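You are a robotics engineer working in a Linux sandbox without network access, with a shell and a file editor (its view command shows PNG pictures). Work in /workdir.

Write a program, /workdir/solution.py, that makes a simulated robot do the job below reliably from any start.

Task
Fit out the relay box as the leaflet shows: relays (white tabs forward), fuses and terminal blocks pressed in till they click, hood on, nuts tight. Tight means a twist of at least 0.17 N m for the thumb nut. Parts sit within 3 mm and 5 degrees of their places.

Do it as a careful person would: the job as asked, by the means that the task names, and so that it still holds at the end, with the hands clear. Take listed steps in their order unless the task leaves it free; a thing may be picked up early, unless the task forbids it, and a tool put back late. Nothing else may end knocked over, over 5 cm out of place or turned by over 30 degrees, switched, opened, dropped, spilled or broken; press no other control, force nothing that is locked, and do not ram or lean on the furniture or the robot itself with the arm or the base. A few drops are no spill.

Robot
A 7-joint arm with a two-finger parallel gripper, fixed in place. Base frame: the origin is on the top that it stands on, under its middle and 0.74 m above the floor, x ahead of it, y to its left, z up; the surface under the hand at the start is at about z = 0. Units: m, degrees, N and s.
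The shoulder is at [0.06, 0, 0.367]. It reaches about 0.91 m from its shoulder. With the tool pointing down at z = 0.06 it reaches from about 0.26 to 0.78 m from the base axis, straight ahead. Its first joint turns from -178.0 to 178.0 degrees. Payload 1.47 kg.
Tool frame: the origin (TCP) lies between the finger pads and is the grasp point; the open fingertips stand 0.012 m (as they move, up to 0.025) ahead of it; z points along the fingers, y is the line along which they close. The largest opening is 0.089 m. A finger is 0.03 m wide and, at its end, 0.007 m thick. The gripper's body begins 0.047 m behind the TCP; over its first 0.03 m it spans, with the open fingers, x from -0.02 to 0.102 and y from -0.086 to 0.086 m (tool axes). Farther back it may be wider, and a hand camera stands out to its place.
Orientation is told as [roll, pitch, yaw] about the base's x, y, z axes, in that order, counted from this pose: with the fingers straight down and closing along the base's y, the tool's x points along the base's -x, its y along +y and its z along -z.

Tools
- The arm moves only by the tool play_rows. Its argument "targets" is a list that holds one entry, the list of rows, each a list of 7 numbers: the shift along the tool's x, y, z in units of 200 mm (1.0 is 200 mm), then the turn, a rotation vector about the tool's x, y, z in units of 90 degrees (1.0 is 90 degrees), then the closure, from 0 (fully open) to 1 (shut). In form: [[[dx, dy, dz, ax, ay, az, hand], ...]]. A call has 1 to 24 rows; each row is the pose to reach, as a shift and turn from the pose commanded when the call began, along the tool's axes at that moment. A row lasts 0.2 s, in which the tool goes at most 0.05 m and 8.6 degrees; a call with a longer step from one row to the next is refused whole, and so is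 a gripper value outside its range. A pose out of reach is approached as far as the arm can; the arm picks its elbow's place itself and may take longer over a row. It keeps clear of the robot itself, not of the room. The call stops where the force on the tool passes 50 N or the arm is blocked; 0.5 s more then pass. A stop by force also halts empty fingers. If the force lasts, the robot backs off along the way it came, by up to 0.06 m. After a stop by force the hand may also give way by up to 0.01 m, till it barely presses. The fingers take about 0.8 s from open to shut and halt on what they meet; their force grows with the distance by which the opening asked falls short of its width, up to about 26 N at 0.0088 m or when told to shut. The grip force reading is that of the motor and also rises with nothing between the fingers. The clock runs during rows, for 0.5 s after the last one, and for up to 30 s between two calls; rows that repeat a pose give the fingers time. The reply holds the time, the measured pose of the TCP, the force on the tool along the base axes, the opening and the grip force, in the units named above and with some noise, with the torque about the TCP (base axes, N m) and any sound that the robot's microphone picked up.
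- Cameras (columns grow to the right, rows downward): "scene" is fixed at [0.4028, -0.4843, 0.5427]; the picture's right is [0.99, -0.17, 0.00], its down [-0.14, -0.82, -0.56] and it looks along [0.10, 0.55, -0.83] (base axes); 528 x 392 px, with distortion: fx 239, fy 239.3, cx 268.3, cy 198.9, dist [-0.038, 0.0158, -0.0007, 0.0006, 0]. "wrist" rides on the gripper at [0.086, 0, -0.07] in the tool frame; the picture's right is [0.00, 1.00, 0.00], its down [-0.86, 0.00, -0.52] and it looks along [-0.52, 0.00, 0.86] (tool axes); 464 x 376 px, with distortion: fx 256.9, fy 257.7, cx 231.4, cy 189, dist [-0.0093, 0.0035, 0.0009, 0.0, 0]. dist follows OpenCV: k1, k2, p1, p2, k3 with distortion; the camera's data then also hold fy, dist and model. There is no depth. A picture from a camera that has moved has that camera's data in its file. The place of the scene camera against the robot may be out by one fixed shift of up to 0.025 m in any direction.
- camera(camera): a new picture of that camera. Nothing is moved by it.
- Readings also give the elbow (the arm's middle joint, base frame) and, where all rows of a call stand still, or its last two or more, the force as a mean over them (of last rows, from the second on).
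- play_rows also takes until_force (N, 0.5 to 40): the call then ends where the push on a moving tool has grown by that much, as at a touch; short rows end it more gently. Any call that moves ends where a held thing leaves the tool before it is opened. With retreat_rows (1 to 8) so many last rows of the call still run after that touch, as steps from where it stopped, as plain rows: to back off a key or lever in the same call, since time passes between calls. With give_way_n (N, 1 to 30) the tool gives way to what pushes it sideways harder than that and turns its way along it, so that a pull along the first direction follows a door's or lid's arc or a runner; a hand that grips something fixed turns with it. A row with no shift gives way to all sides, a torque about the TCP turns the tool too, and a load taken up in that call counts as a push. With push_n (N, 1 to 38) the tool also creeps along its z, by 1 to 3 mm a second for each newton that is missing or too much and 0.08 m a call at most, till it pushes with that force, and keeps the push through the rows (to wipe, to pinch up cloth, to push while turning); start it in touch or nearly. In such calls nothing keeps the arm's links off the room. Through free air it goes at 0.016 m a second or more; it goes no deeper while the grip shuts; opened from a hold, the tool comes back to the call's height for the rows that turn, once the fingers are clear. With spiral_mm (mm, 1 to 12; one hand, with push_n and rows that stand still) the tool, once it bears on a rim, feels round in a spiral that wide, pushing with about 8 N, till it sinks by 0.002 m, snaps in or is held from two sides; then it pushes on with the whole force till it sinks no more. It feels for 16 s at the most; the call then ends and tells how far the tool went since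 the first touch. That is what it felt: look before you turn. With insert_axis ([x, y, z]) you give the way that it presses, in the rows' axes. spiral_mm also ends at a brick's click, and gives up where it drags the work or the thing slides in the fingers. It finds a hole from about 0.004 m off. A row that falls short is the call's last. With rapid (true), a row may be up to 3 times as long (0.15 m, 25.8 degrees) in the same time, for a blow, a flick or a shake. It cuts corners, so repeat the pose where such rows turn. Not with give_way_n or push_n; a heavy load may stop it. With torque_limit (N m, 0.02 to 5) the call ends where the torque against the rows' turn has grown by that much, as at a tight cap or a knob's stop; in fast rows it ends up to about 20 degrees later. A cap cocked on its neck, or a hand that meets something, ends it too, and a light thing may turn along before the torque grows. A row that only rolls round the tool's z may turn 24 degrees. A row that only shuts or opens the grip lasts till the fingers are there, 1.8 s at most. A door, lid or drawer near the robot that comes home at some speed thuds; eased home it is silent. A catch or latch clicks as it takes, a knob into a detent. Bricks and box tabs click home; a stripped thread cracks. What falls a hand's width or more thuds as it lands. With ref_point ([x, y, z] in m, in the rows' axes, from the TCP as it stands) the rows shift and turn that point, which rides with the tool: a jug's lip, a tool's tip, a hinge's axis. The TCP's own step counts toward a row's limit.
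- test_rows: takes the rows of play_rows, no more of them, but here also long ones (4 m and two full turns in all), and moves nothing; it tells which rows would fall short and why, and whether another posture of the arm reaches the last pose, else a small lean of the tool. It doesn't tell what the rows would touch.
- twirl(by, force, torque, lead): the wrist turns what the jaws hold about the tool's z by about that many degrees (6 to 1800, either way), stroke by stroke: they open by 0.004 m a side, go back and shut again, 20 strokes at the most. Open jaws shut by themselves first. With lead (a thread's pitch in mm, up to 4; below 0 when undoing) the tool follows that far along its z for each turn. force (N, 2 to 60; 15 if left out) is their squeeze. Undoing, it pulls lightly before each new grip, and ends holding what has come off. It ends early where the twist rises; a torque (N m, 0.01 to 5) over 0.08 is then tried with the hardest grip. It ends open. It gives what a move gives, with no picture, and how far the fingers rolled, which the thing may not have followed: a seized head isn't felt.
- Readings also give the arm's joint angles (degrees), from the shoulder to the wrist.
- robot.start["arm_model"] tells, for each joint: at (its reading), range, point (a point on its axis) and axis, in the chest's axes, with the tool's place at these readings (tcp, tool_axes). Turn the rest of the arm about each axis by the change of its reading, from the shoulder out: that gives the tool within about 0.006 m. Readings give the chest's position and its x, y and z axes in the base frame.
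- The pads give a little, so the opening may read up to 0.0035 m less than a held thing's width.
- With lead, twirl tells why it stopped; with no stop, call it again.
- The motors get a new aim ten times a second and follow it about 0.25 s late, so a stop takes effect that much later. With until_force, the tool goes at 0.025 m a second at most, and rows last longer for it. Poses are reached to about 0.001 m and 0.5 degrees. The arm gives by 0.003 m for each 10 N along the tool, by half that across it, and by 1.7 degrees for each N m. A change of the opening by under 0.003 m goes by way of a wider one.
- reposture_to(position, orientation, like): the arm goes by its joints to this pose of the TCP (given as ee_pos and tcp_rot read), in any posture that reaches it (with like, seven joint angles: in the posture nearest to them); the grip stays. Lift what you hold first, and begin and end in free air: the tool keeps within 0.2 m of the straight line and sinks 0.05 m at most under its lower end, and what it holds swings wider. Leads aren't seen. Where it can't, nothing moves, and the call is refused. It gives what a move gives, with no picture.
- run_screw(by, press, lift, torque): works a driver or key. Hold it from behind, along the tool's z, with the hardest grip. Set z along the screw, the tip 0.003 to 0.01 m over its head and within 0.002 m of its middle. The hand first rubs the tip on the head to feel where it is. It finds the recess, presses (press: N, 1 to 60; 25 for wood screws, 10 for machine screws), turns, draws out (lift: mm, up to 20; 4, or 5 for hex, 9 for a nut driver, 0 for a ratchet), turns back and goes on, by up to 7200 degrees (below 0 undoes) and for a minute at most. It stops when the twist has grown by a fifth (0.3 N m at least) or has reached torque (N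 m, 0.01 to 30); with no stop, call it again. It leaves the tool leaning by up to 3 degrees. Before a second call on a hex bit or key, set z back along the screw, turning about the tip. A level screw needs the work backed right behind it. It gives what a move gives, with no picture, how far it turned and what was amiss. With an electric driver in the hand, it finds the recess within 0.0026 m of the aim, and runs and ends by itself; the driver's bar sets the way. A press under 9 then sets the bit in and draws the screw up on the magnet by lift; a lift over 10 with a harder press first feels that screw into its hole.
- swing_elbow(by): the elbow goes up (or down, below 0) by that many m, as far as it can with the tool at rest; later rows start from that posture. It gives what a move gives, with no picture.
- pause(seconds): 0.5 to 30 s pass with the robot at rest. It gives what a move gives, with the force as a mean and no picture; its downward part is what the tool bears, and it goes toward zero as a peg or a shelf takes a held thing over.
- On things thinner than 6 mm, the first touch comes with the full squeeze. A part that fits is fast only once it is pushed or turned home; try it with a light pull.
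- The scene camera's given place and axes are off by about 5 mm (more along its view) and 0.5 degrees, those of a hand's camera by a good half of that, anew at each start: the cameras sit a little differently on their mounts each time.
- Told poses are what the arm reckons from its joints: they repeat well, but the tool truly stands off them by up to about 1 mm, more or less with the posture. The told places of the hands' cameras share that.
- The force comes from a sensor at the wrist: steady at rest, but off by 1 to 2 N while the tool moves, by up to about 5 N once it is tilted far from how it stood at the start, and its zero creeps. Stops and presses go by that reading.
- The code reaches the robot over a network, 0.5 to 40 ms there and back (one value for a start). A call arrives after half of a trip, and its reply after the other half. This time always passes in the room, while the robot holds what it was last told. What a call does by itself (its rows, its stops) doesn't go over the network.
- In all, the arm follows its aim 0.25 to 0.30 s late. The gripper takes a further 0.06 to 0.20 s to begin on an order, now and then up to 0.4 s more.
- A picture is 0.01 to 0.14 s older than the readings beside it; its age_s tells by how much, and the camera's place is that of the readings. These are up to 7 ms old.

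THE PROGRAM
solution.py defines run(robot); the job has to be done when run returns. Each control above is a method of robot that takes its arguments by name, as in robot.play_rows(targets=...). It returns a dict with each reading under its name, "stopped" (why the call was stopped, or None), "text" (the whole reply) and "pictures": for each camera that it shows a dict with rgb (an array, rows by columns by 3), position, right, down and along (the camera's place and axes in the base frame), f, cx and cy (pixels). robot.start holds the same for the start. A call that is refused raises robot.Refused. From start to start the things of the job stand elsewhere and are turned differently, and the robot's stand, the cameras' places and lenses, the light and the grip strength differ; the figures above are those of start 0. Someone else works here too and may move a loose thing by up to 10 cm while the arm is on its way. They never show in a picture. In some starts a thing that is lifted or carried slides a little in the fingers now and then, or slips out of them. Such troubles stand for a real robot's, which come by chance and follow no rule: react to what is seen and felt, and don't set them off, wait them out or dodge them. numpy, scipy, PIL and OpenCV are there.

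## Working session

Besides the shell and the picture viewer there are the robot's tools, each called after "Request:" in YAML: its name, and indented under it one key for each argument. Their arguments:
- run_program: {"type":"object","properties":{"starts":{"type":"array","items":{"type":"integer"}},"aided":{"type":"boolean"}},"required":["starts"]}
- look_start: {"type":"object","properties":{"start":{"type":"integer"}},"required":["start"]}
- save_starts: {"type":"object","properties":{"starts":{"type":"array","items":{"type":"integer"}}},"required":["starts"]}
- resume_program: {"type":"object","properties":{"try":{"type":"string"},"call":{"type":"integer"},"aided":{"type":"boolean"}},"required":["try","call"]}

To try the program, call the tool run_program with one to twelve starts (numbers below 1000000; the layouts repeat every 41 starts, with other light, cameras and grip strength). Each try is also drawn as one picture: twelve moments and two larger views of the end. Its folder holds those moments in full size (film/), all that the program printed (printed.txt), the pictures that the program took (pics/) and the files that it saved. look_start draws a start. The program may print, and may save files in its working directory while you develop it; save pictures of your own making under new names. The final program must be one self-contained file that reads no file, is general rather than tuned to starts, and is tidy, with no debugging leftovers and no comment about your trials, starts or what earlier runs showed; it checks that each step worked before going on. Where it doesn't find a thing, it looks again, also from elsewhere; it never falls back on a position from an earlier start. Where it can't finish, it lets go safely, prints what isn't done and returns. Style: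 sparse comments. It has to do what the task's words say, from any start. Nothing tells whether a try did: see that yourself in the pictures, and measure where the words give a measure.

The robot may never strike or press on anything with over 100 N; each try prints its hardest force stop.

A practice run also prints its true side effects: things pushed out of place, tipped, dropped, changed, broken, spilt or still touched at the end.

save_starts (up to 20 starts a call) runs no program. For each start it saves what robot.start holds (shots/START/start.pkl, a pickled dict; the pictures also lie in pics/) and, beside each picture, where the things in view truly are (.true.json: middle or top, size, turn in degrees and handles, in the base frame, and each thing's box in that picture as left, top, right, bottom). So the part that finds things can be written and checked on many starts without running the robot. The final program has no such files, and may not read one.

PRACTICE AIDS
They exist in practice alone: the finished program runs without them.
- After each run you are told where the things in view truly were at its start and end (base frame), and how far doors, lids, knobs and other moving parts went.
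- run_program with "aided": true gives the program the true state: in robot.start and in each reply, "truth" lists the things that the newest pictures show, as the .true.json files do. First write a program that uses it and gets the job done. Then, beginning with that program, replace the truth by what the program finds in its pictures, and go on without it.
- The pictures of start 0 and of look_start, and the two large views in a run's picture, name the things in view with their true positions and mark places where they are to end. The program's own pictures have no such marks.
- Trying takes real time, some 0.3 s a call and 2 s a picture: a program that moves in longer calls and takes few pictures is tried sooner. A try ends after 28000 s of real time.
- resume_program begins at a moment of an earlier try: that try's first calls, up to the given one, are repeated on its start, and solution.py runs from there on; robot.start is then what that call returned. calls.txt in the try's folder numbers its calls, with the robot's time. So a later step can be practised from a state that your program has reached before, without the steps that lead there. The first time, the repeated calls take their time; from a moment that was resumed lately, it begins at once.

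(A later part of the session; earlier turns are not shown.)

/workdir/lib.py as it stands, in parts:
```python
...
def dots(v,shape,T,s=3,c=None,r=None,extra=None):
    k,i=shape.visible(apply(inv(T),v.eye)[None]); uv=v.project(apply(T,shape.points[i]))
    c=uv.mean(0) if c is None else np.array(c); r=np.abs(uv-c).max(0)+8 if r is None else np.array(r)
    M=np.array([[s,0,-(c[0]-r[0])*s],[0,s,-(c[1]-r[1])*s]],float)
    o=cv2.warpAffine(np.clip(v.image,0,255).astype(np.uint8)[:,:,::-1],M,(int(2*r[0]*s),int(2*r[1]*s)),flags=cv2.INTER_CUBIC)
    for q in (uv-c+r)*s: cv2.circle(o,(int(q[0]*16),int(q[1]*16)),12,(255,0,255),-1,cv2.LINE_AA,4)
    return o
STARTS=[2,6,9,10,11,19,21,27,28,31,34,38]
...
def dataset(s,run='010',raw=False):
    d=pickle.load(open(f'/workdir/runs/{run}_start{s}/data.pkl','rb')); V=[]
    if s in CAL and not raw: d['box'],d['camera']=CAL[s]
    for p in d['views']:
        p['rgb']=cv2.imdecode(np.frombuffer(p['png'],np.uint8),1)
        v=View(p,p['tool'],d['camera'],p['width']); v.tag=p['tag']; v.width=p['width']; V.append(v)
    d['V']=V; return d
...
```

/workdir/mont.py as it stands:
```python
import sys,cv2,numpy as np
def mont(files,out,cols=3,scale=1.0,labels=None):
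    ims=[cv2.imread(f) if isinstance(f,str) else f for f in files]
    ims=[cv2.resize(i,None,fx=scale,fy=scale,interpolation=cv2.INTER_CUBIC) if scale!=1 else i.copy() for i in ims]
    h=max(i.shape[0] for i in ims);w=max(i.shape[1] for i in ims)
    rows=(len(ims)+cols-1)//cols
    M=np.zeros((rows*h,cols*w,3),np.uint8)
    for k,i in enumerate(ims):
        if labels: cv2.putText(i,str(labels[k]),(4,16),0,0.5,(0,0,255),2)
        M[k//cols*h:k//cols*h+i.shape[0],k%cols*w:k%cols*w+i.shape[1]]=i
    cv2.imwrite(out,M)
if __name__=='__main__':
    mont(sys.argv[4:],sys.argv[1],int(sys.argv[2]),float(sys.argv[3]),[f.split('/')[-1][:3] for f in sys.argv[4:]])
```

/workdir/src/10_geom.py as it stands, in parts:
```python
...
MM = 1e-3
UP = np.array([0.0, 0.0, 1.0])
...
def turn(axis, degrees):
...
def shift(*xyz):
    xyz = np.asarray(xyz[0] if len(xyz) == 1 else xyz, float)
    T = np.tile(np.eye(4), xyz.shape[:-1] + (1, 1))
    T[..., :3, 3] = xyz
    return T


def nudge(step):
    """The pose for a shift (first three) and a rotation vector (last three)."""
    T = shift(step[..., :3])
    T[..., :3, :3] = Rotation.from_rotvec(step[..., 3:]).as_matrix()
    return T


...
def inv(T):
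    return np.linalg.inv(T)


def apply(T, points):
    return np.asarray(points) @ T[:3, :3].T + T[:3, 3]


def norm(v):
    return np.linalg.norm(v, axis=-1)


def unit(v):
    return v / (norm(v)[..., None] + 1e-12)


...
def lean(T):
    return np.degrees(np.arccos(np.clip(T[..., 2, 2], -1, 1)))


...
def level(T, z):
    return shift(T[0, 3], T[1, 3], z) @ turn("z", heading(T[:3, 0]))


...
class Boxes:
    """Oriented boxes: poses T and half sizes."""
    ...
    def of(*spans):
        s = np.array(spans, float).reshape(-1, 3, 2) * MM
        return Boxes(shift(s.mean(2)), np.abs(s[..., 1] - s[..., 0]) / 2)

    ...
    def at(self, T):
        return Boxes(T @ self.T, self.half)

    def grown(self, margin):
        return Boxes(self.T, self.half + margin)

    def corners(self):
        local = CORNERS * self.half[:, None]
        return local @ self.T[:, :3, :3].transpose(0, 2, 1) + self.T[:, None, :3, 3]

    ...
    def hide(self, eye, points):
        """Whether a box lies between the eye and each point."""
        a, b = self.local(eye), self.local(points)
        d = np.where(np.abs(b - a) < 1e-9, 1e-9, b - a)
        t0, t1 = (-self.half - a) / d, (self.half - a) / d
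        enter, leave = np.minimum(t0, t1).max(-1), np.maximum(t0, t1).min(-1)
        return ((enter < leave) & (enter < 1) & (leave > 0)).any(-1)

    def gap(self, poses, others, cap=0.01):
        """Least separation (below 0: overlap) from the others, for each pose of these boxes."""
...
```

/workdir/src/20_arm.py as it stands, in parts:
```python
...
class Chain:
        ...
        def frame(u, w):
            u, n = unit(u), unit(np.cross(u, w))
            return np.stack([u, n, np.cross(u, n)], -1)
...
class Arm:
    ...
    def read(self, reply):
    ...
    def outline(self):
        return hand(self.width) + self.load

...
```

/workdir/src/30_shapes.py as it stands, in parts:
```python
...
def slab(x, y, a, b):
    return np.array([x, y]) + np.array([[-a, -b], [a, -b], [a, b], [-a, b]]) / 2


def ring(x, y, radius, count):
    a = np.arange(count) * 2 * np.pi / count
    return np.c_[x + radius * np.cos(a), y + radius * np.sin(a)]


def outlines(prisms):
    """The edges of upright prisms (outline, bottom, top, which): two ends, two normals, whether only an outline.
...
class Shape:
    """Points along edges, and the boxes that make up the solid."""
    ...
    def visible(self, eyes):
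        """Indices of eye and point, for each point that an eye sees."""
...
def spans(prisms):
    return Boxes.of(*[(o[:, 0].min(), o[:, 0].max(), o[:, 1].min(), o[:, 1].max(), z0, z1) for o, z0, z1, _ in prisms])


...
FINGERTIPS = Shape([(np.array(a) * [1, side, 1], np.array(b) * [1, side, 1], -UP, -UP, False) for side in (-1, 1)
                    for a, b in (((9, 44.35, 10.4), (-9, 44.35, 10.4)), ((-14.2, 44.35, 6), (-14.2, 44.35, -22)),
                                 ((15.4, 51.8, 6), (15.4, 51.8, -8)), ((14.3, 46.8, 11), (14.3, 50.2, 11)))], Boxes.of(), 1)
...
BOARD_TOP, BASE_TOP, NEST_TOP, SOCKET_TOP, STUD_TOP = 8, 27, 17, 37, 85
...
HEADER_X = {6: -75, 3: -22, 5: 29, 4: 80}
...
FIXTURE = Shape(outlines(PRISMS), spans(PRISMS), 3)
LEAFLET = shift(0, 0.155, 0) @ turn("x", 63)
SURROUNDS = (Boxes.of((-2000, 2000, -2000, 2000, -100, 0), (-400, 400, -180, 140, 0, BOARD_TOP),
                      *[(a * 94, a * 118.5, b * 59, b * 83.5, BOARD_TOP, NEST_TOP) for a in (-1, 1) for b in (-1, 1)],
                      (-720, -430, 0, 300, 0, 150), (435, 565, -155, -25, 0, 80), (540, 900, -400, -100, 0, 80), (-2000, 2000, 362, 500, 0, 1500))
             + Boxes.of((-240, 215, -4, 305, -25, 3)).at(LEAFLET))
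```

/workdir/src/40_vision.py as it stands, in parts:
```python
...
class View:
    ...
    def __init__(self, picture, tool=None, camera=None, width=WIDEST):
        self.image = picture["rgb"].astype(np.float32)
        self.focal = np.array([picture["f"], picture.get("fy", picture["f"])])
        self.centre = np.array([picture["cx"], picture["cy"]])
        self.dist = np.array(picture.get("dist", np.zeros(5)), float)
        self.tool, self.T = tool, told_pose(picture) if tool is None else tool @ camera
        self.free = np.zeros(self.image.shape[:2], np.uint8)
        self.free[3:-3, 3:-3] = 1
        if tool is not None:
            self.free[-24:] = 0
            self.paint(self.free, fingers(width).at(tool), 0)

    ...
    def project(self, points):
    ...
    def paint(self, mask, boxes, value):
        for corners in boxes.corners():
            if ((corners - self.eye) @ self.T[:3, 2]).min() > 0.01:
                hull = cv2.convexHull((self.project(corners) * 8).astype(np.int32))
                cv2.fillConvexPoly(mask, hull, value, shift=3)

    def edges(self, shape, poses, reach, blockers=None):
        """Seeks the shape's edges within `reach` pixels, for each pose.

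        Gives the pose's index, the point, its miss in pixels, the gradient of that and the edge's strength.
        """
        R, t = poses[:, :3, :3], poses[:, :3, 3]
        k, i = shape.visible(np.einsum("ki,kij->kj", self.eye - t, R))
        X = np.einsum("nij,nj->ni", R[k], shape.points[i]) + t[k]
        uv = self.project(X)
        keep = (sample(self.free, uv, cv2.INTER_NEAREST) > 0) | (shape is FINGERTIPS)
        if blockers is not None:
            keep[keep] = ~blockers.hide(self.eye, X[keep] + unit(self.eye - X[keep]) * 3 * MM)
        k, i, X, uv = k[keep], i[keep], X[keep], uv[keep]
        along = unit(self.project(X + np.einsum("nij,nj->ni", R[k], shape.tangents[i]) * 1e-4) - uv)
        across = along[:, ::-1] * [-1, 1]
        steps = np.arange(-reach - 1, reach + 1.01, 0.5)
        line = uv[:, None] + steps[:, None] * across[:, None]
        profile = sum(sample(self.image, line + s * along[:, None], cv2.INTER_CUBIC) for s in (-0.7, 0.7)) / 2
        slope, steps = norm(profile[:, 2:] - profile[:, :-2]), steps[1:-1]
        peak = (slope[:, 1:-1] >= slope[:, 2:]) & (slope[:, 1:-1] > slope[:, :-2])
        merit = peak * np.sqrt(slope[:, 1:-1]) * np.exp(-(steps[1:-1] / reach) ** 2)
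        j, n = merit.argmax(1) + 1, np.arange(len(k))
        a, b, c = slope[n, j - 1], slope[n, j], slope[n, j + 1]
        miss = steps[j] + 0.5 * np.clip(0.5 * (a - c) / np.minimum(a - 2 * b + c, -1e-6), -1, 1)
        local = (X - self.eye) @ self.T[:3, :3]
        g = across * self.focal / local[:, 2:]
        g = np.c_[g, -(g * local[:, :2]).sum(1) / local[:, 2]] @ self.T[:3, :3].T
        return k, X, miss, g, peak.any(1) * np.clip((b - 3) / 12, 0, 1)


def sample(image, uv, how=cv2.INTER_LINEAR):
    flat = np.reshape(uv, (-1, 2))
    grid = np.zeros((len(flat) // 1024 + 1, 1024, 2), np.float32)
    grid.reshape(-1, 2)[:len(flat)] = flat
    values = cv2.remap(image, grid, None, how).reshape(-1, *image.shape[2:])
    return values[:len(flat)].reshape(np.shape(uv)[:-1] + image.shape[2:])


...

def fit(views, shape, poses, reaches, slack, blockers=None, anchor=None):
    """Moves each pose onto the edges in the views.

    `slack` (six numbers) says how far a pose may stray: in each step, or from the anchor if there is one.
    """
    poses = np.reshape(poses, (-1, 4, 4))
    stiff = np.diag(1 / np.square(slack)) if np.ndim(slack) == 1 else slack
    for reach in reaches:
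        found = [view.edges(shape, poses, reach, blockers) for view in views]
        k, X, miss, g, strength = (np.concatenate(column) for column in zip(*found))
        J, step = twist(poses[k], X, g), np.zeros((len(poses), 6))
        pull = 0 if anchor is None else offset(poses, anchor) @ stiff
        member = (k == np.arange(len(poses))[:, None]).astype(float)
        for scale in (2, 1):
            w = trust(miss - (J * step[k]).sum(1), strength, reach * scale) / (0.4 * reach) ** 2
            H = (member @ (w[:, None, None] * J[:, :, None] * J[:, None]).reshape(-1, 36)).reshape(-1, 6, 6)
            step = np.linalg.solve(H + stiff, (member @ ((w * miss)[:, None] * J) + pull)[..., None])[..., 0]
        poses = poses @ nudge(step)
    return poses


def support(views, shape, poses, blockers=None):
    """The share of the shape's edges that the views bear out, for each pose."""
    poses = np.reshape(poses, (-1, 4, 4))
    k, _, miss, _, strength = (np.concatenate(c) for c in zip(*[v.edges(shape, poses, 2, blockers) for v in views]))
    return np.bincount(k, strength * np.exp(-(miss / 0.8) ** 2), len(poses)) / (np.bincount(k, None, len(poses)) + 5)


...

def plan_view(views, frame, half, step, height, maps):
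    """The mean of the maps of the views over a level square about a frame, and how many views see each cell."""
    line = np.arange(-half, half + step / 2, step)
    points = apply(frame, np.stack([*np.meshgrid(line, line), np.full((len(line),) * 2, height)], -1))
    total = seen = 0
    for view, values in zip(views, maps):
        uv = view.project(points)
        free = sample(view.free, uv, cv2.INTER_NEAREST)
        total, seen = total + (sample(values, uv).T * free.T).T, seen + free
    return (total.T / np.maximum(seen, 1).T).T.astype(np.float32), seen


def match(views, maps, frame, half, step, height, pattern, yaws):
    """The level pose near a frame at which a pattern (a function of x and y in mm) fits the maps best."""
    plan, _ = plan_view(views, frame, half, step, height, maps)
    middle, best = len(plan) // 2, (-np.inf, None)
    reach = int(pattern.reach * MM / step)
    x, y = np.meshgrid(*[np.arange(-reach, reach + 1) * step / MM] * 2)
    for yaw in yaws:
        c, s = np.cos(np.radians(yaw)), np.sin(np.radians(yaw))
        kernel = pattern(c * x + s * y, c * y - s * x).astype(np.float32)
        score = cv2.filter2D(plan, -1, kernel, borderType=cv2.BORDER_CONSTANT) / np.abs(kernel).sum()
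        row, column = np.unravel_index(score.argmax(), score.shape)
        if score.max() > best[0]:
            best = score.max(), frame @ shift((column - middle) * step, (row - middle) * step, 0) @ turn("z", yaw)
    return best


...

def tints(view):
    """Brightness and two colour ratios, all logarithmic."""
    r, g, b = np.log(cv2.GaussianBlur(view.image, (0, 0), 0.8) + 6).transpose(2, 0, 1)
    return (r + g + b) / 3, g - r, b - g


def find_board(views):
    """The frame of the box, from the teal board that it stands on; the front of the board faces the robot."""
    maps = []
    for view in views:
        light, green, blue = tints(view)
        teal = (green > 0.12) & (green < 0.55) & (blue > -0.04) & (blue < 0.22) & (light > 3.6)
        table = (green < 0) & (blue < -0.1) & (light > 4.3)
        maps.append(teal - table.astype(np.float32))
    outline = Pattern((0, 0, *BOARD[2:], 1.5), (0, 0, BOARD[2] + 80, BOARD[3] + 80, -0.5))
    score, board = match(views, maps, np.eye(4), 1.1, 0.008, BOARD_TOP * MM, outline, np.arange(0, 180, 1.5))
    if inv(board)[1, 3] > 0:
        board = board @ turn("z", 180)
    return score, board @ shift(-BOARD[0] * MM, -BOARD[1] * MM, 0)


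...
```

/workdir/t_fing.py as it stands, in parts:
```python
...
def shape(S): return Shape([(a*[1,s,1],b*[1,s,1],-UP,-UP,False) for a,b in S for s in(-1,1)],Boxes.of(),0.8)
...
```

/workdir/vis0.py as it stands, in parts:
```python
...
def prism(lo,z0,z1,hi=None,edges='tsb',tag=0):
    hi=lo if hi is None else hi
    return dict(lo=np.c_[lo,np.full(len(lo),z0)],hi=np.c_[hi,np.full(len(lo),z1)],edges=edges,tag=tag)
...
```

View /workdir/v/m.png

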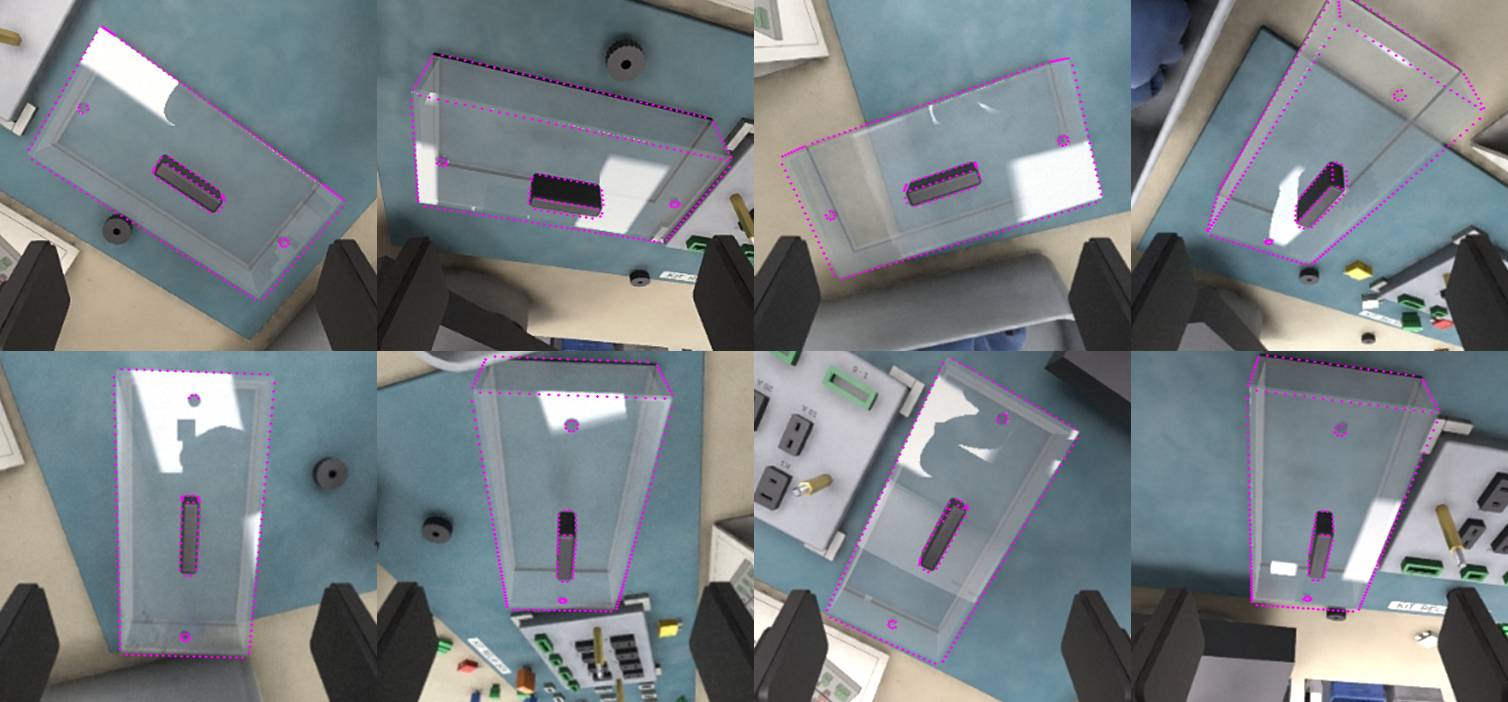

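```bash
cd /workdir && python - <<'E'
s=open('src/30_shapes.py').read()
s=s.replace("Boxes.of((-240, 215, -4, 305, -25, 3)).at(LEAFLET))","Boxes.of((-260, 260, -4, 305, -25, 8)).at(LEAFLET))\nLABEL = Boxes.of((-68, 68, -168, -142, 0, BOARD_TOP))")
s=s.rstrip()+'''


class Kind:
    """A sort of part, z up, with its origin in the middle of its body. Pieces are prisms and their paints."""

    def __init__(self, name, size, pieces, solid=None):
        self.name, self.half = name, np.array(size) * MM / 2
        prisms = [piece[:4] for piece in pieces]
        self.shape = Shape(outlines(prisms), spans(prisms) if solid is None else solid, 2)
        spots = [(*spot, paint) for *prism, paint in pieces if paint for spot in faces(*prism[:3])]
        self.skin = Shape([(p - n / 100, p + n / 100, n, n, False) for p, n, _, _ in spots], self.shape.solid)
        self.area = np.array([area for _, _, area, _ in spots])
        self.paint = np.array([("body", "metal", "tab").index(paint) for *_, paint in spots])


def faces(outline, z0, z1):
    """Spots (point, normal, area) on the faces of a prism."""
    step = np.clip(np.sort([*np.ptp(outline, axis=0), z1 - z0])[1] / 3, 2.2, 4.5)

    def shares(length):
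        count = max(1, round(length / step))
        return (np.arange(count) + 0.5) / count
    sides = unit(np.cross(np.c_[outline - np.roll(outline, 1, 0), 0 * outline[:, 0]], UP))
    for a, b, n in zip(np.roll(outline, 1, 0), outline, sides):
        grid = list(product(shares(norm(b - a)), shares(z1 - z0)))
        for u, v in grid:
            yield np.r_[a + u * (b - a), z0 + v * (z1 - z0)], n, norm(b - a) * (z1 - z0) / len(grid)
    size = np.ptp(outline, axis=0)
    grid = outline.min(0) + size * np.array(list(product(*map(shares, size))))
    for p in grid:
        if (((p - outline) * sides[:, :2]).sum(1) < 0).all():
            yield np.r_[p, z1], UP, size.prod() / len(grid)
            yield np.r_[p, z0], -UP, size.prod() / len(grid)


def block(ways):
    length = 2 + 5.08 * ways
    return Kind(ways, (length, 13, 17), [(slab(0, 0, length, 13), -8.5, 8.5, "tsb", "body"),
                                         (slab(0, 0, length - 4, 6), -16.5, -8.5, "Sb", "body")])


RELAY = Kind("relay", (16, 28, 28), [(slab(0, 0, 16, 28), -14, 14, "tsb", "body"), (slab(0, -8, 7, 6), 14, 14.4, "t", "tab"),
                                     (slab(0, -7, 4, 2), -22, -14, "SB", "metal"), (slab(0, 7, 9, 2), -22, -14, "SB", "metal")])
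FUSE = Kind("fuse", (10, 26, 22), [(slab(0, 0, 10, 26), -11, 9, "sb", "body"), (slab(0, 0, 12, 28), 9, 11, "tSB", "body")]
            + [(slab(0, y, 2, 6.5), -19, -11, "SB", "metal") for y in (-7.2, 7.2)])
BLOCKS = [block(ways) for ways in HEADER_X]
NUT = Kind("nut", (25, 25, 14), [(ring(0, 0, 12.4, 24), -7, 7, "tbS", "body"), (ring(0, 0, 3, 8), -7, 7, "tb", None)],
           Boxes.of(*[(-11.5, 11.5, -4.8, 4.8, -7, 7)] * 4).at(turn("z", [0, 45, 90, 135])))
HOOD = Kind("hood", (50, 12, 22), [(slab(0, 0, 50, 12), -11, 11, "tsb", "body"), (slab(0, 0, 208, 102), -60, -11, "tS", None)])
KINDS = {"hood": [HOOD], "blue": [RELAY], "orange": [RELAY], "green": BLOCKS, "red": [FUSE], "yellow": [FUSE],
         "purple": [FUSE], "black": [NUT], "white": [FUSE]}


'''
open('src/30_shapes.py','w').write(s)

s=open('src/40_vision.py').read()
s=s.replace("def edges(self, shape, poses, reach, blockers=None):","def edges(self, shape, poses, reach):")
s=s.replace('''        R, t = poses[:, :3, :3], poses[:, :3, 3]
        k, i = shape.visible(np.einsum("ki,kij->kj", self.eye - t, R))
        X = np.einsum("nij,nj->ni", R[k], shape.points[i]) + t[k]
        uv = self.project(X)
        keep = (sample(self.free, uv, cv2.INTER_NEAREST) > 0) | (shape is FINGERTIPS)
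        if blockers is not None:
            keep[keep] = ~blockers.hide(self.eye, X[keep] + unit(self.eye - X[keep]) * 3 * MM)
        k, i, X, uv = k[keep], i[keep], X[keep], uv[keep]
        along = unit(self.project(X + np.einsum("nij,nj->ni", R[k], shape.tangents[i]) * 1e-4) - uv)
''','''        k, i, X, uv = self.seen(shape, poses)
        along = unit(self.project(X + np.einsum("nij,nj->ni", poses[k, :3, :3], shape.tangents[i]) * 1e-4) - uv)
''')
s=s.replace('''    def edges(self''','''    def seen(self, shape, poses):
        """The shape's points in view: index of pose and of point, place in space and in the picture."""
        R, t = poses[:, :3, :3], poses[:, :3, 3]
        k, i = shape.visible(np.einsum("ki,kij->kj", self.eye - t, R))
        X = np.einsum("nij,nj->ni", R[k], shape.points[i]) + t[k]
        uv = self.project(X)
        keep = (sample(self.free, uv, cv2.INTER_NEAREST) > 0) | (shape is FINGERTIPS)
        return k[keep], i[keep], X[keep], uv[keep]

    def edges(self''')
s=s.replace("reaches, slack, blockers=None, anchor=None","reaches, slack, anchor=None").replace("view.edges(shape, poses, reach, blockers)","view.edges(shape, poses, reach)").replace("def support(views, shape, poses, blockers=None)","def support(views, shape, poses)").replace("v.edges(shape, poses, 2, blockers)","v.edges(shape, poses, 2)")
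s=s.replace('''        for corners in boxes.corners():
            if ((corners - self.eye) @ self.T[:3, 2]).min() > 0.01:
                hull = cv2.convexHull((self.project(corners) * 8).astype(np.int32))
                cv2.fillConvexPoly(mask, hull, value, shift=3)
''','''        for corners in boxes.corners():
            local = (corners - self.eye) @ self.T[:3, :3]
            front, back = local[local[:, 2] > 0.01], local[local[:, 2] <= 0.01][:, None]
            if len(front):
                cuts = front + (back - front) * ((front[:, 2] - 0.01) / (front[:, 2] - back[..., 2]))[..., None]
                local = np.concatenate([front, cuts.reshape(-1, 3)])
                uv = local[:, :2] / local[:, 2:] * self.focal + self.centre
                cv2.fillConvexPoly(mask, cv2.convexHull((uv * 4).astype(np.int32)), value, shift=2)
        return mask

    def covered(self, boxes):
        return self.paint(np.zeros_like(self.free), boxes, 1) > 0
''')
s=s.replace('''        self.free = np.zeros(self.image''','''        r, g, b = np.log(cv2.GaussianBlur(self.image, (0, 0), 0.7) + 6).transpose(2, 0, 1)
        self.tints = np.dstack([(r + g + b) / 3, g - r, b - g])
        self.free = np.zeros(self.image''')
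a=s.index('def tints(view)'); b=s.index('def find_board')
s=s[:a]+s[b:]
s=s.replace('''        light, green, blue = tints(view)
        teal = (green > 0.12) & (green < 0.55) & (blue > -0.04) & (blue < 0.22) & (light > 3.6)
        table = (green < 0) & (blue < -0.1) & (light > 4.3)
        maps.append(teal - table.astype(np.float32))
''','''        light, green, blue = view.tints.transpose(2, 0, 1)
        table = (green < 0) & (blue < -0.1) & (light > 4.3)
        maps.append(teal(view) - table.astype(np.float32))
''')
s=s.replace('''def find_board''','''def teal(view):
    light, green, blue = view.tints.transpose(2, 0, 1)
    return (green > 0.12) & (green < 0.55) & (blue > -0.04) & (blue < 0.22) & (light > 3.6)


def find_board''')
a=s.index('def plan_view'); b=s.index('def match')
s=s[:a]+'''def plan_view(views, maps, frame, half, step, height):
    """The views' maps (0 where they tell nothing), averaged over a level square about a frame."""
    line = np.arange(-half, half + step / 2, step)
    points = apply(frame, np.stack([*np.meshgrid(line, line), np.full((len(line),) * 2, height)], -1))
    layers = np.array([sample(values * view.free, view.project(points)) for view, values in zip(views, maps)])
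    return (layers.sum(0) / ((layers != 0).sum(0) + 0.5)).astype(np.float32), points


'''+s[b:]
s=s.replace("plan, _ = plan_view(views, frame, half, step, height, maps)","plan, _ = plan_view(views, maps, frame, half, step, height)")
s=s.rstrip()+'''


HUES = {"red": (183, 22, 0.15), "orange": (230, 24, 0.2), "yellow": (270, 16, 0.2), "green": (325, 28, 0.12),
        "blue": (50, 22, 0.14), "purple": (127, 30, 0.08)}


def ramp(x, a, b):
    return np.clip((x - a) / (b - a), 0, 1)


def evidence(view, colour, grey):
    """For each pixel, from -1 to 1: whether it shows a body of this colour, bare metal, or a white tab."""
    light, a, b = (view.tints - grey).transpose(2, 0, 1)
    chroma = np.hypot(a, b)
    plain = ramp(np.hypot(a, b + 0.015), 0.12, 0.06)
    if colour in HUES:
        hue, spread, least = HUES[colour]
        off = np.abs((np.degrees(np.arctan2(b, a)) - hue + 180) % 360 - 180)
        body = ramp(off, spread + 5, spread - 5) * ramp(chroma, least, least + 0.12)
        body = np.maximum(body, 0.4 * ramp(chroma, 0.3, 0.15) * ramp(light, 0.5, 0.6))
    elif colour == "white":
        body = plain * ramp(light, -0.35, -0.05)
    else:
        body = ramp(chroma, 0.17, 0.1) * ramp(light, 0.15, -0.1)
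    metal = plain * ramp(light, -0.9, -0.5)
    tab = ramp(chroma, 0.4, 0.12) * ramp(light, -0.5, -0.1)
    return (2 * np.dstack([body, metal, tab]) - 1).astype(np.float32)


def cover(views, maps, kind, poses):
    """How much of a part's surface (mm2) the colours bear out at each pose, and how much of it is in view."""
    gained = total = 0
    for view, values in zip(views, maps):
        k, i, X, uv = view.seen(kind.skin, poses)
        facing = (np.einsum("nij,nj->ni", poses[k, :3, :3], kind.skin.left[i]) * unit(view.eye - X)).sum(1)
        area = kind.area[i] * facing * np.array([1, 1.5, 3])[kind.paint[i]]
        gained += np.bincount(k, area * sample(values, uv)[np.arange(len(k)), kind.paint[i]], len(poses))
        total += np.bincount(k, area, len(poses))
    return gained, total


def posed(rotations):
    return nudge(np.c_[np.zeros((len(rotations), 3)), rotations.as_rotvec()])


CUBE = posed(Rotation.create_group("O"))
ATTITUDES = np.concatenate([(turn("z", np.arange(0, 90, 15))[:, None] @ CUBE).reshape(-1, 4, 4),
                            posed(Rotation.random(160, 0))])
LOOSE = (0.004, 0.004, 0.004, 0.15, 0.15, 0.15)


def search(views, maps, kind, centre, room):
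    """The pose near a point at which a part explains the views best, with its merit and its quality (up to 1)."""
    random = np.random.default_rng(0)
    upright = kind is HOOD
    poses = shift(centre) @ (turn("z", np.arange(0, 180, 4)) if upright else ATTITUDES)
    scores = cover(views, maps, kind, poses)[0]
    for keep, children, way, angle in ((100, 3, 4, 5), (50, 6, 3, 7), (25, 10, 2.5, 7), (12, 16, 1.5, 5), (8, 16, 1, 3)):
        poses = poses[np.argsort(-scores)[:keep]]
        steps = random.normal(size=(len(poses), children + 1, 6)) * np.repeat([way * MM, np.radians(angle)], 3)
        steps[:, 0], steps[..., 3:5] = 0, steps[..., 3:5] * (not upright)
        brood = poses[:, None] @ nudge(steps.reshape(-1, 6)).reshape(len(poses), -1, 4, 4)
        scores = cover(views, maps, kind, brood.reshape(-1, 4, 4))[0].reshape(len(poses), -1)
        poses, scores = brood[np.arange(len(poses)), scores.argmax(1)], scores.max(1)

    def judge(poses, reaches):
        poses = fit(views, kind.shape, poses, reaches, np.multiply(LOOSE, [1, 1, 1, 0.05, 0.05, 0.3] if upright else 1))
        gained, total = cover(views, maps, kind, poses)
        edges = support(views, kind.shape, poses)
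        astray = ramp(kind.shape.solid.gap(poses, room), 1.5 * MM, 8 * MM)
        astray += ramp(kind.shape.solid.gap(poses, room[:2]), -1.5 * MM, -8 * MM)
        merit = gained / len(views) / 500 + 1.5 * edges - astray
        order = np.argsort(-merit)
        return poses[order], merit[order], ((gained / (total + 50) + edges) / 2 - astray / 2)[order]

    if upright:
        poses = (poses[:3, None] @ turn("z", np.arange(-6, 7, 2))).reshape(-1, 4, 4)
    poses, merit, quality = judge(poses, (4, 3, 2))
    if kind not in (HOOD, NUT):
        poses, merit, quality = judge(np.concatenate([poses[0] @ CUBE, poses[1:4]]), (4, 3, 2))
    poses, merit, quality = judge(poses[:4], (2, 1.5, 1.5))
    return poses[0], merit[0], quality[0]


'''
open('src/40_vision.py','w').write(s)
E
cat > t_part.py <<'E'
from lib import *
from multiprocessing import Pool
cv2.setNumThreads(1)
def colour_of(n): return 'green' if 'block' in n else 'black' if 'nut' in n else 'hood' if 'hood' in n else n.split()[0]
def grey_of(V,box):
    board=SURROUNDS[1:2].at(box)
    return np.median(np.concatenate([v.tints[teal(v)&v.covered(board)] for v in V]),0)-[0,.22,.06]
def one(s):
    d=dataset(s); box=d['box']; V=d['V']; grey=grey_of(V[:9],box); room=(SURROUNDS+FIXTURE.solid).at(box); out=[]
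    C=[v for v in V if isinstance(v.tag,tuple)]
    for tag in dict.fromkeys(v.tag for v in C):
        vs=[v for v in C if v.tag==tag]; col=colour_of(tag[0]); t=[t for t in d['truth'] if (t['name'],tuple(t['centre']))==tag][0]
        maps=[evidence(v,col,grey) for v in vs]
        if col in('white','black'):
            for v,m in zip(vs,maps): m[v.covered((FIXTURE.solid+LABEL+SURROUNDS[2:]).grown(MM).at(box))]=0
        c=np.array(tag[1])+np.random.default_rng(s).normal(size=3)*.002+[0,0,.024 if col=='hood' else 0]; t0=time.time()
        R=[(search(vs,maps,k,c,room),k) for k in KINDS[col]]; (T,merit,q),k=max(R,key=lambda r:r[0][1])
        P=k.shape.solid.at(T).corners().reshape(-1,3); L=apply(inv(level(T,0)),P)
        e=((P.max(0)+P.min(0))/2-tag[1])*1e3
        im=np.vstack([dots(v,k.shape,T,1.5,v.project(T[:3,3]),(36,36))[::-1,::-1] for v in vs])
        out.append((s,tag[0],k.name,merit,q,lean(T),t['tilt'],e,time.time()-t0,im))
    return out
if __name__=='__main__':
    S=[int(a) for a in sys.argv[1:]] or STARTS
    R=sum(Pool(2).map(one,S),[]); pickle.dump(R,open('parts.pkl','wb'))
    W=dict(three=3,four=4,five=5,six=6); bad=[]
    for r in R:
        s,n,k,m,q,l,tl,e,t,im=r
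        if 'nut' in n: l=min(l,180-l)
        if abs(l-tl)>3 or norm(e)>4 or q<.6 or ('block' in n and W[n.split('-')[0]]!=k): print(len(bad),s,n[:12],k,'m%.2f q%.2f lean %.0f/%d'%(m,q,l,tl),e.round(1)); bad.append(im)
    print(len(R),'time',np.mean([r[8] for r in R]),'q',np.percentile([r[4] for r in R],[5,25,50]),'tilt err',np.median([abs(r[5]-r[6]) for r in R]))
    if bad: mont(bad,'v/m.png',14,1,list(range(len(bad))))
E
export OMP_NUM_THREADS=1 OPENBLAS_NUM_THREADS=1; time python t_part.py
```

```text
0 2 white fuse fuse m1.70 q0.59 lean 110/109 [ 1.  -0.2 -2. ]
1 6 clear hood hood m2.21 q0.58 lean 1/0 [ 0.5 -0.4 -2.5]
2 6 thumb nut nut m1.40 q0.61 lean 65/49 [0.2 3.1 0.7]
3 6 five-way ter 5 m1.56 q0.68 lean 11/0 [0.7 1.8 0.8]
4 6 blue relay relay m2.19 q0.67 lean 4/0 [-1.   1.2 -0.6]
5 6 three-way te 3 m1.23 q0.62 lean 167/0 [-0.5 -0.5  2.5]
6 9 clear hood hood m1.78 q0.54 lean 0/0 [-0.3  0.  -4. ]
7 9 three-way te 3 m1.54 q0.74 lean 3/0 [ 0.1  0.1 -0.3]
8 9 thumb nut nut m1.02 q0.34 lean 8/44 [-0.5 -1.2 -3. ]
9 9 six-way term 6 m1.50 q0.63 lean 176/0 [-0.7 -0.4  1.3]
10 9 yellow fuse fuse m2.24 q0.75 lean 90/87 [ 0.3  1.3 -0.8]
11 10 clear hood hood m1.90 q0.48 lean 0/0 [-0.4 -0.1 -3.7]
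12 10 six-way term 5 m1.77 q0.69 lean 1/90 [-2.9  2.8  3.3]
13 11 thumb nut nut m1.06 q0.24 lean 8/0 [-3.9 -4.6 -7.6]
14 11 clear hood hood m1.94 q0.50 lean 0/0 [-0.8  0.6 -3.3]
15 11 thumb nut nut m1.76 q0.65 lean 6/0 [-1.1  1.7  0.4]
16 11 six-way term 6 m2.00 q0.74 lean 18/0 [-0.8  0.8  1.5]
17 11 red fuse fuse m1.73 q0.57 lean 88/87 [-1.9  0.7  1.2]
18 11 blue relay relay m1.60 q0.58 lean 80/56 [3.  1.3 4. ]
19 19 clear hood hood m1.85 q0.53 lean 1/0 [ 0.7 -0.5 -3.6]
20 19 thumb nut nut m1.53 q0.52 lean 17/16 [-0.1  0.4 -0.4]
21 19 yellow fuse fuse m0.57 q0.11 lean 94/87 [1.4 2.  1.5]
22 21 clear hood hood m1.92 q0.56 lean 1/0 [ 0.1  0.5 -3.3]
23 27 clear hood hood m1.63 q0.53 lean 1/0 [-0.2 -0.5 -4.2]
24 27 thumb nut nut m1.44 q0.56 lean 18/0 [ 1.4 -0.1  3.4]
25 27 thumb nut nut m1.41 q0.60 lean 23/44 [-1.3 -0.7  1.3]
26 27 red fuse fuse m2.12 q0.70 lean 90/87 [-0.2  1.4  0.1]
27 27 four-way ter 5 m1.50 q0.58 lean 3/0 [-2.  -2.5 -0.5]
28 27 six-way term 6 m1.85 q0.80 lean 4/0 [ 0.4 -1.1 -0.4]
29 28 clear hood hood m2.31 q0.55 lean 0/0 [-0.5  0.3 -3.9]
30 28 thumb nut nut m1.36 q0.54 lean 89/90 [ 2.5 -0.5 -1.5]
31 31 clear hood hood m2.28 q0.57 lean 0/0 [-0.9 -0.7 -3.7]
32 31 thumb nut nut m1.59 q0.58 lean 2/0 [-0.  -0.2  0.5]
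33 31 orange relay relay m1.67 q0.57 lean 90/90 [-0.1  0.1 -0.4]
34 34 clear hood hood m1.82 q0.64 lean 0/0 [ 0.3 -0.2 -4.2]
35 34 thumb nut nut m1.38 q0.54 lean 20/0 [ 0.7 -0.2  2. ]
36 38 clear hood hood m2.20 q0.55 lean 1/0 [-0.2 -0.9 -4.3]
37 38 thumb nut nut m1.62 q0.67 lean 10/0 [0.7 0.7 1.9]
38 38 three-way te 4 m1.29 q0.56 lean 89/0 [-3.2  0.5  0.5]
39 38 red fuse fuse m2.13 q0.71 lean 91/87 [-2.4  1.  -1.6]
40 38 four-way ter 5 m1.39 q0.56 lean 176/0 [ 0.5  2.6 -0.1]
180 time 0.4115569869677226 q [0.54 0.67 0.75] tilt err 0.8137749729842696
real	0m40.134s
user	1m17.961s
sys	0m1.121s
```

View /workdir/v/m.png

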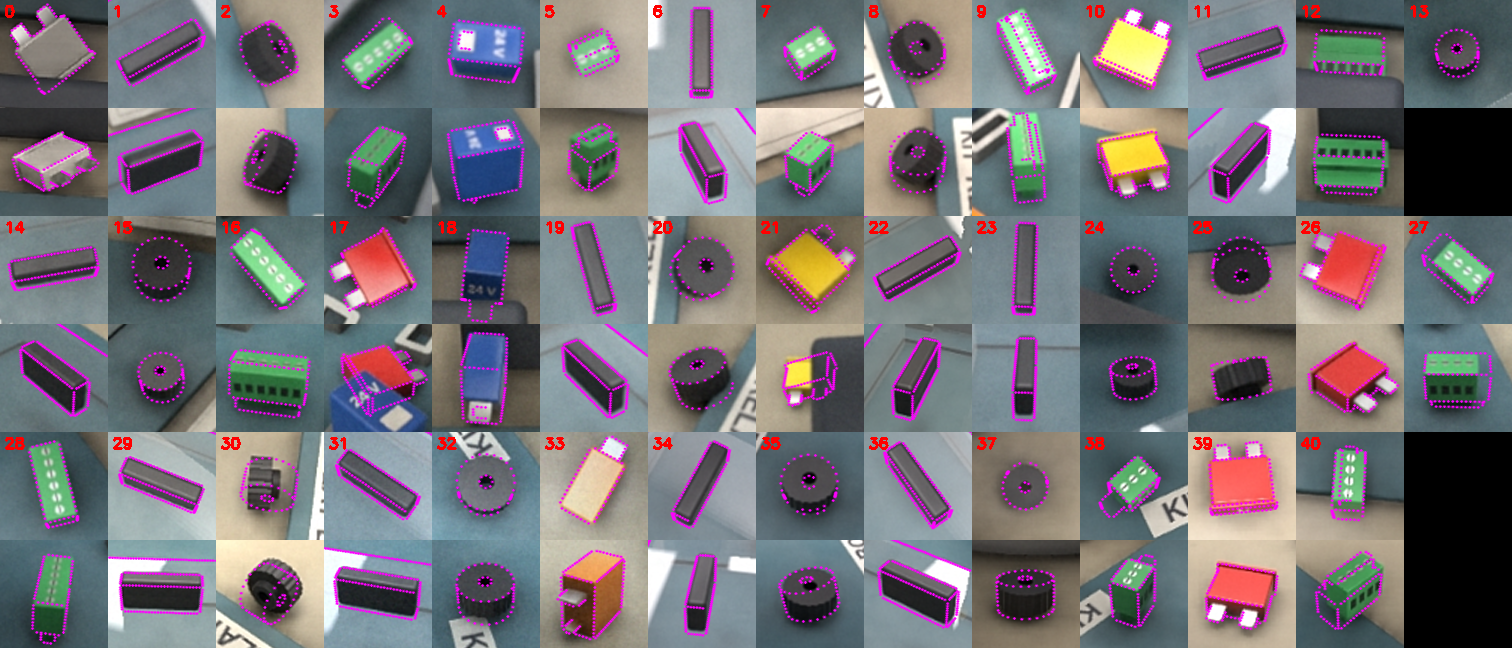

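```bash
cd /workdir && cat > t_ev.py <<'E'
from t_part import *
ims=[]
for s,names in ((6,('three','thumb')),(9,('six','thumb')),(27,('four','thumb')),(38,('three','four')),(28,('thumb',)),(11,('thumb',))):
    d=dataset(s); grey=grey_of(d['V'][:9],d['box'])
    C=[v for v in d['V'] if isinstance(v.tag,tuple) and v.tag[0].startswith(names)]
    for tag in dict.fromkeys(v.tag for v in C):
        col=[]
        for v in [v for v in C if v.tag==tag]:
            col.append(cut(v,tag[1],30,1.7)); v.image=(evidence(v,colour_of(tag[0]),grey)[...,[0,0,0]]+1)*127; col.append(cut(v,tag[1],30,1.7))
        ims.append(np.vstack(col))
mont(ims,'v/m.png',15)
E
python t_ev.py
```

```text
(no output)
```

View /workdir/v/m.png

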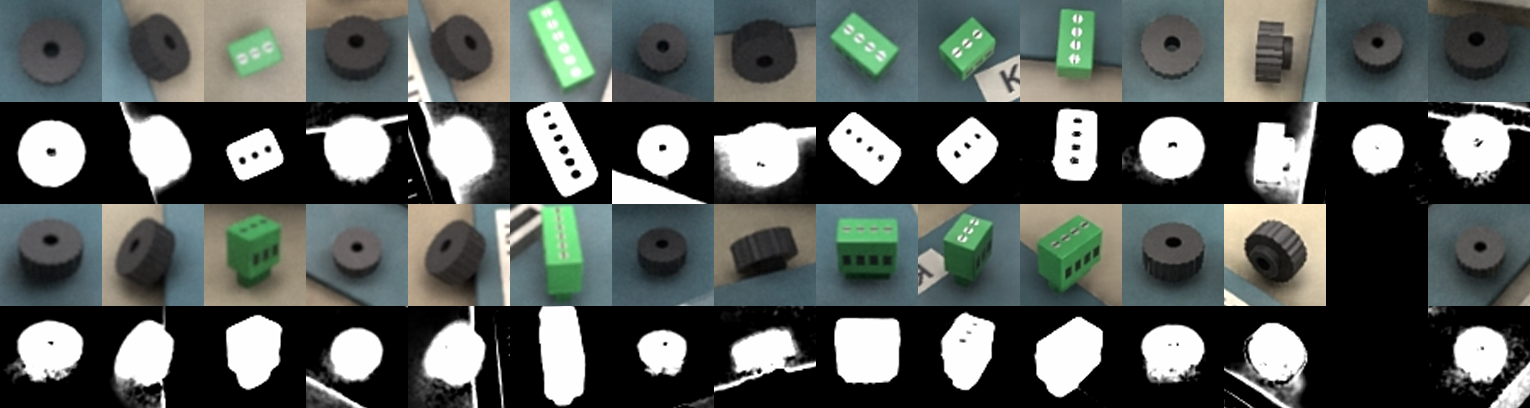

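```bash
cd /workdir && cat > t_face.py <<'E'
from t_part import *
def face(v,T,r=20):
    x,y=np.meshgrid(np.arange(-r,r,r/130),np.arange(r,-r,-r/130)); im=np.clip(sample(v.image,v.project(apply(T,np.stack([x,y,0*x],-1)*MM)),cv2.INTER_CUBIC),0,255)
    im=(255*(im/im.max())**.7).astype(np.uint8)[:,:,::-1].copy()
    for a in range(-r,r+1,5):
        for b in range(-r,r+1,5): cv2.circle(im,(round((a+r)*130/r),round((b+r)*130/r)),1,(0,0,255) if a and b else (255,0,255),-1)
    return im
ims=[]
for s,name,kind in ((2,'six',BLOCKS[0]),(21,'six',BLOCKS[0]),(2,'three',BLOCKS[1]),(2,'clear',HOOD)):
    d=dataset(s); grey=grey_of(d['V'][:9],d['box']); vs=[v for v in d['V'] if isinstance(v.tag,tuple) and v.tag[0].startswith(name)]; tag=vs[0].tag; col=colour_of(tag[0])
    T,_,_=search(vs,[evidence(v,col,grey) for v in vs],kind,np.array(tag[1])+[0,0,.024*(kind is HOOD)],(SURROUNDS+FIXTURE.solid).at(d['box']))
    if kind is HOOD: T=level(T,.068)
    best=max([(unit(v.eye-T[:3,3])@F[:3,2],i,F) for i,v in enumerate(vs) for F in [T@turn('z',a)@shift(0,-kind.half[1],0)@turn('x',90) for a in(0,180)]],key=lambda x:x[0])
    r=30 if kind is HOOD else 20
    ims+=[face(vs[best[1]],best[2],r),face(vs[0],T@shift(0,0,kind.half[2]),r)]
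d=dataset(28); vs=[v for v in d['V'] if isinstance(v.tag,tuple) and v.tag[1][0]==0.146]
for v in vs:
    T=v.T.copy(); T[:3,3]=v.tag[1]; ims.append(face(v,T))
mont(ims,'v/m.png',5)
for s in STARTS:
    for t in dataset(s)['truth']:
        if 'nut' in t['name'] and t['tilt']>2: print(s,t['size'],t['tilt'],t['foot_top_z'],end=' | ')
E
python t_face.py
```

```text
6 [0.025, 0.025, 0.014] 49 [-0.004, 0.027] | 9 [0.025, 0.025, 0.014] 44 [-0.003, 0.025] | 19 [0.025, 0.025, 0.014] 16 [-0.003, 0.02] | 27 [0.025, 0.025, 0.014] 44 [-0.004, 0.026] | 28 [0.025, 0.025, 0.014] 90 [-0.002, 0.027] | 31 [0.025, 0.025, 0.014] 52 [-0.007, 0.03] | 34 [0.025, 0.025, 0.014] 14 [-0.002, 0.019] | 
```

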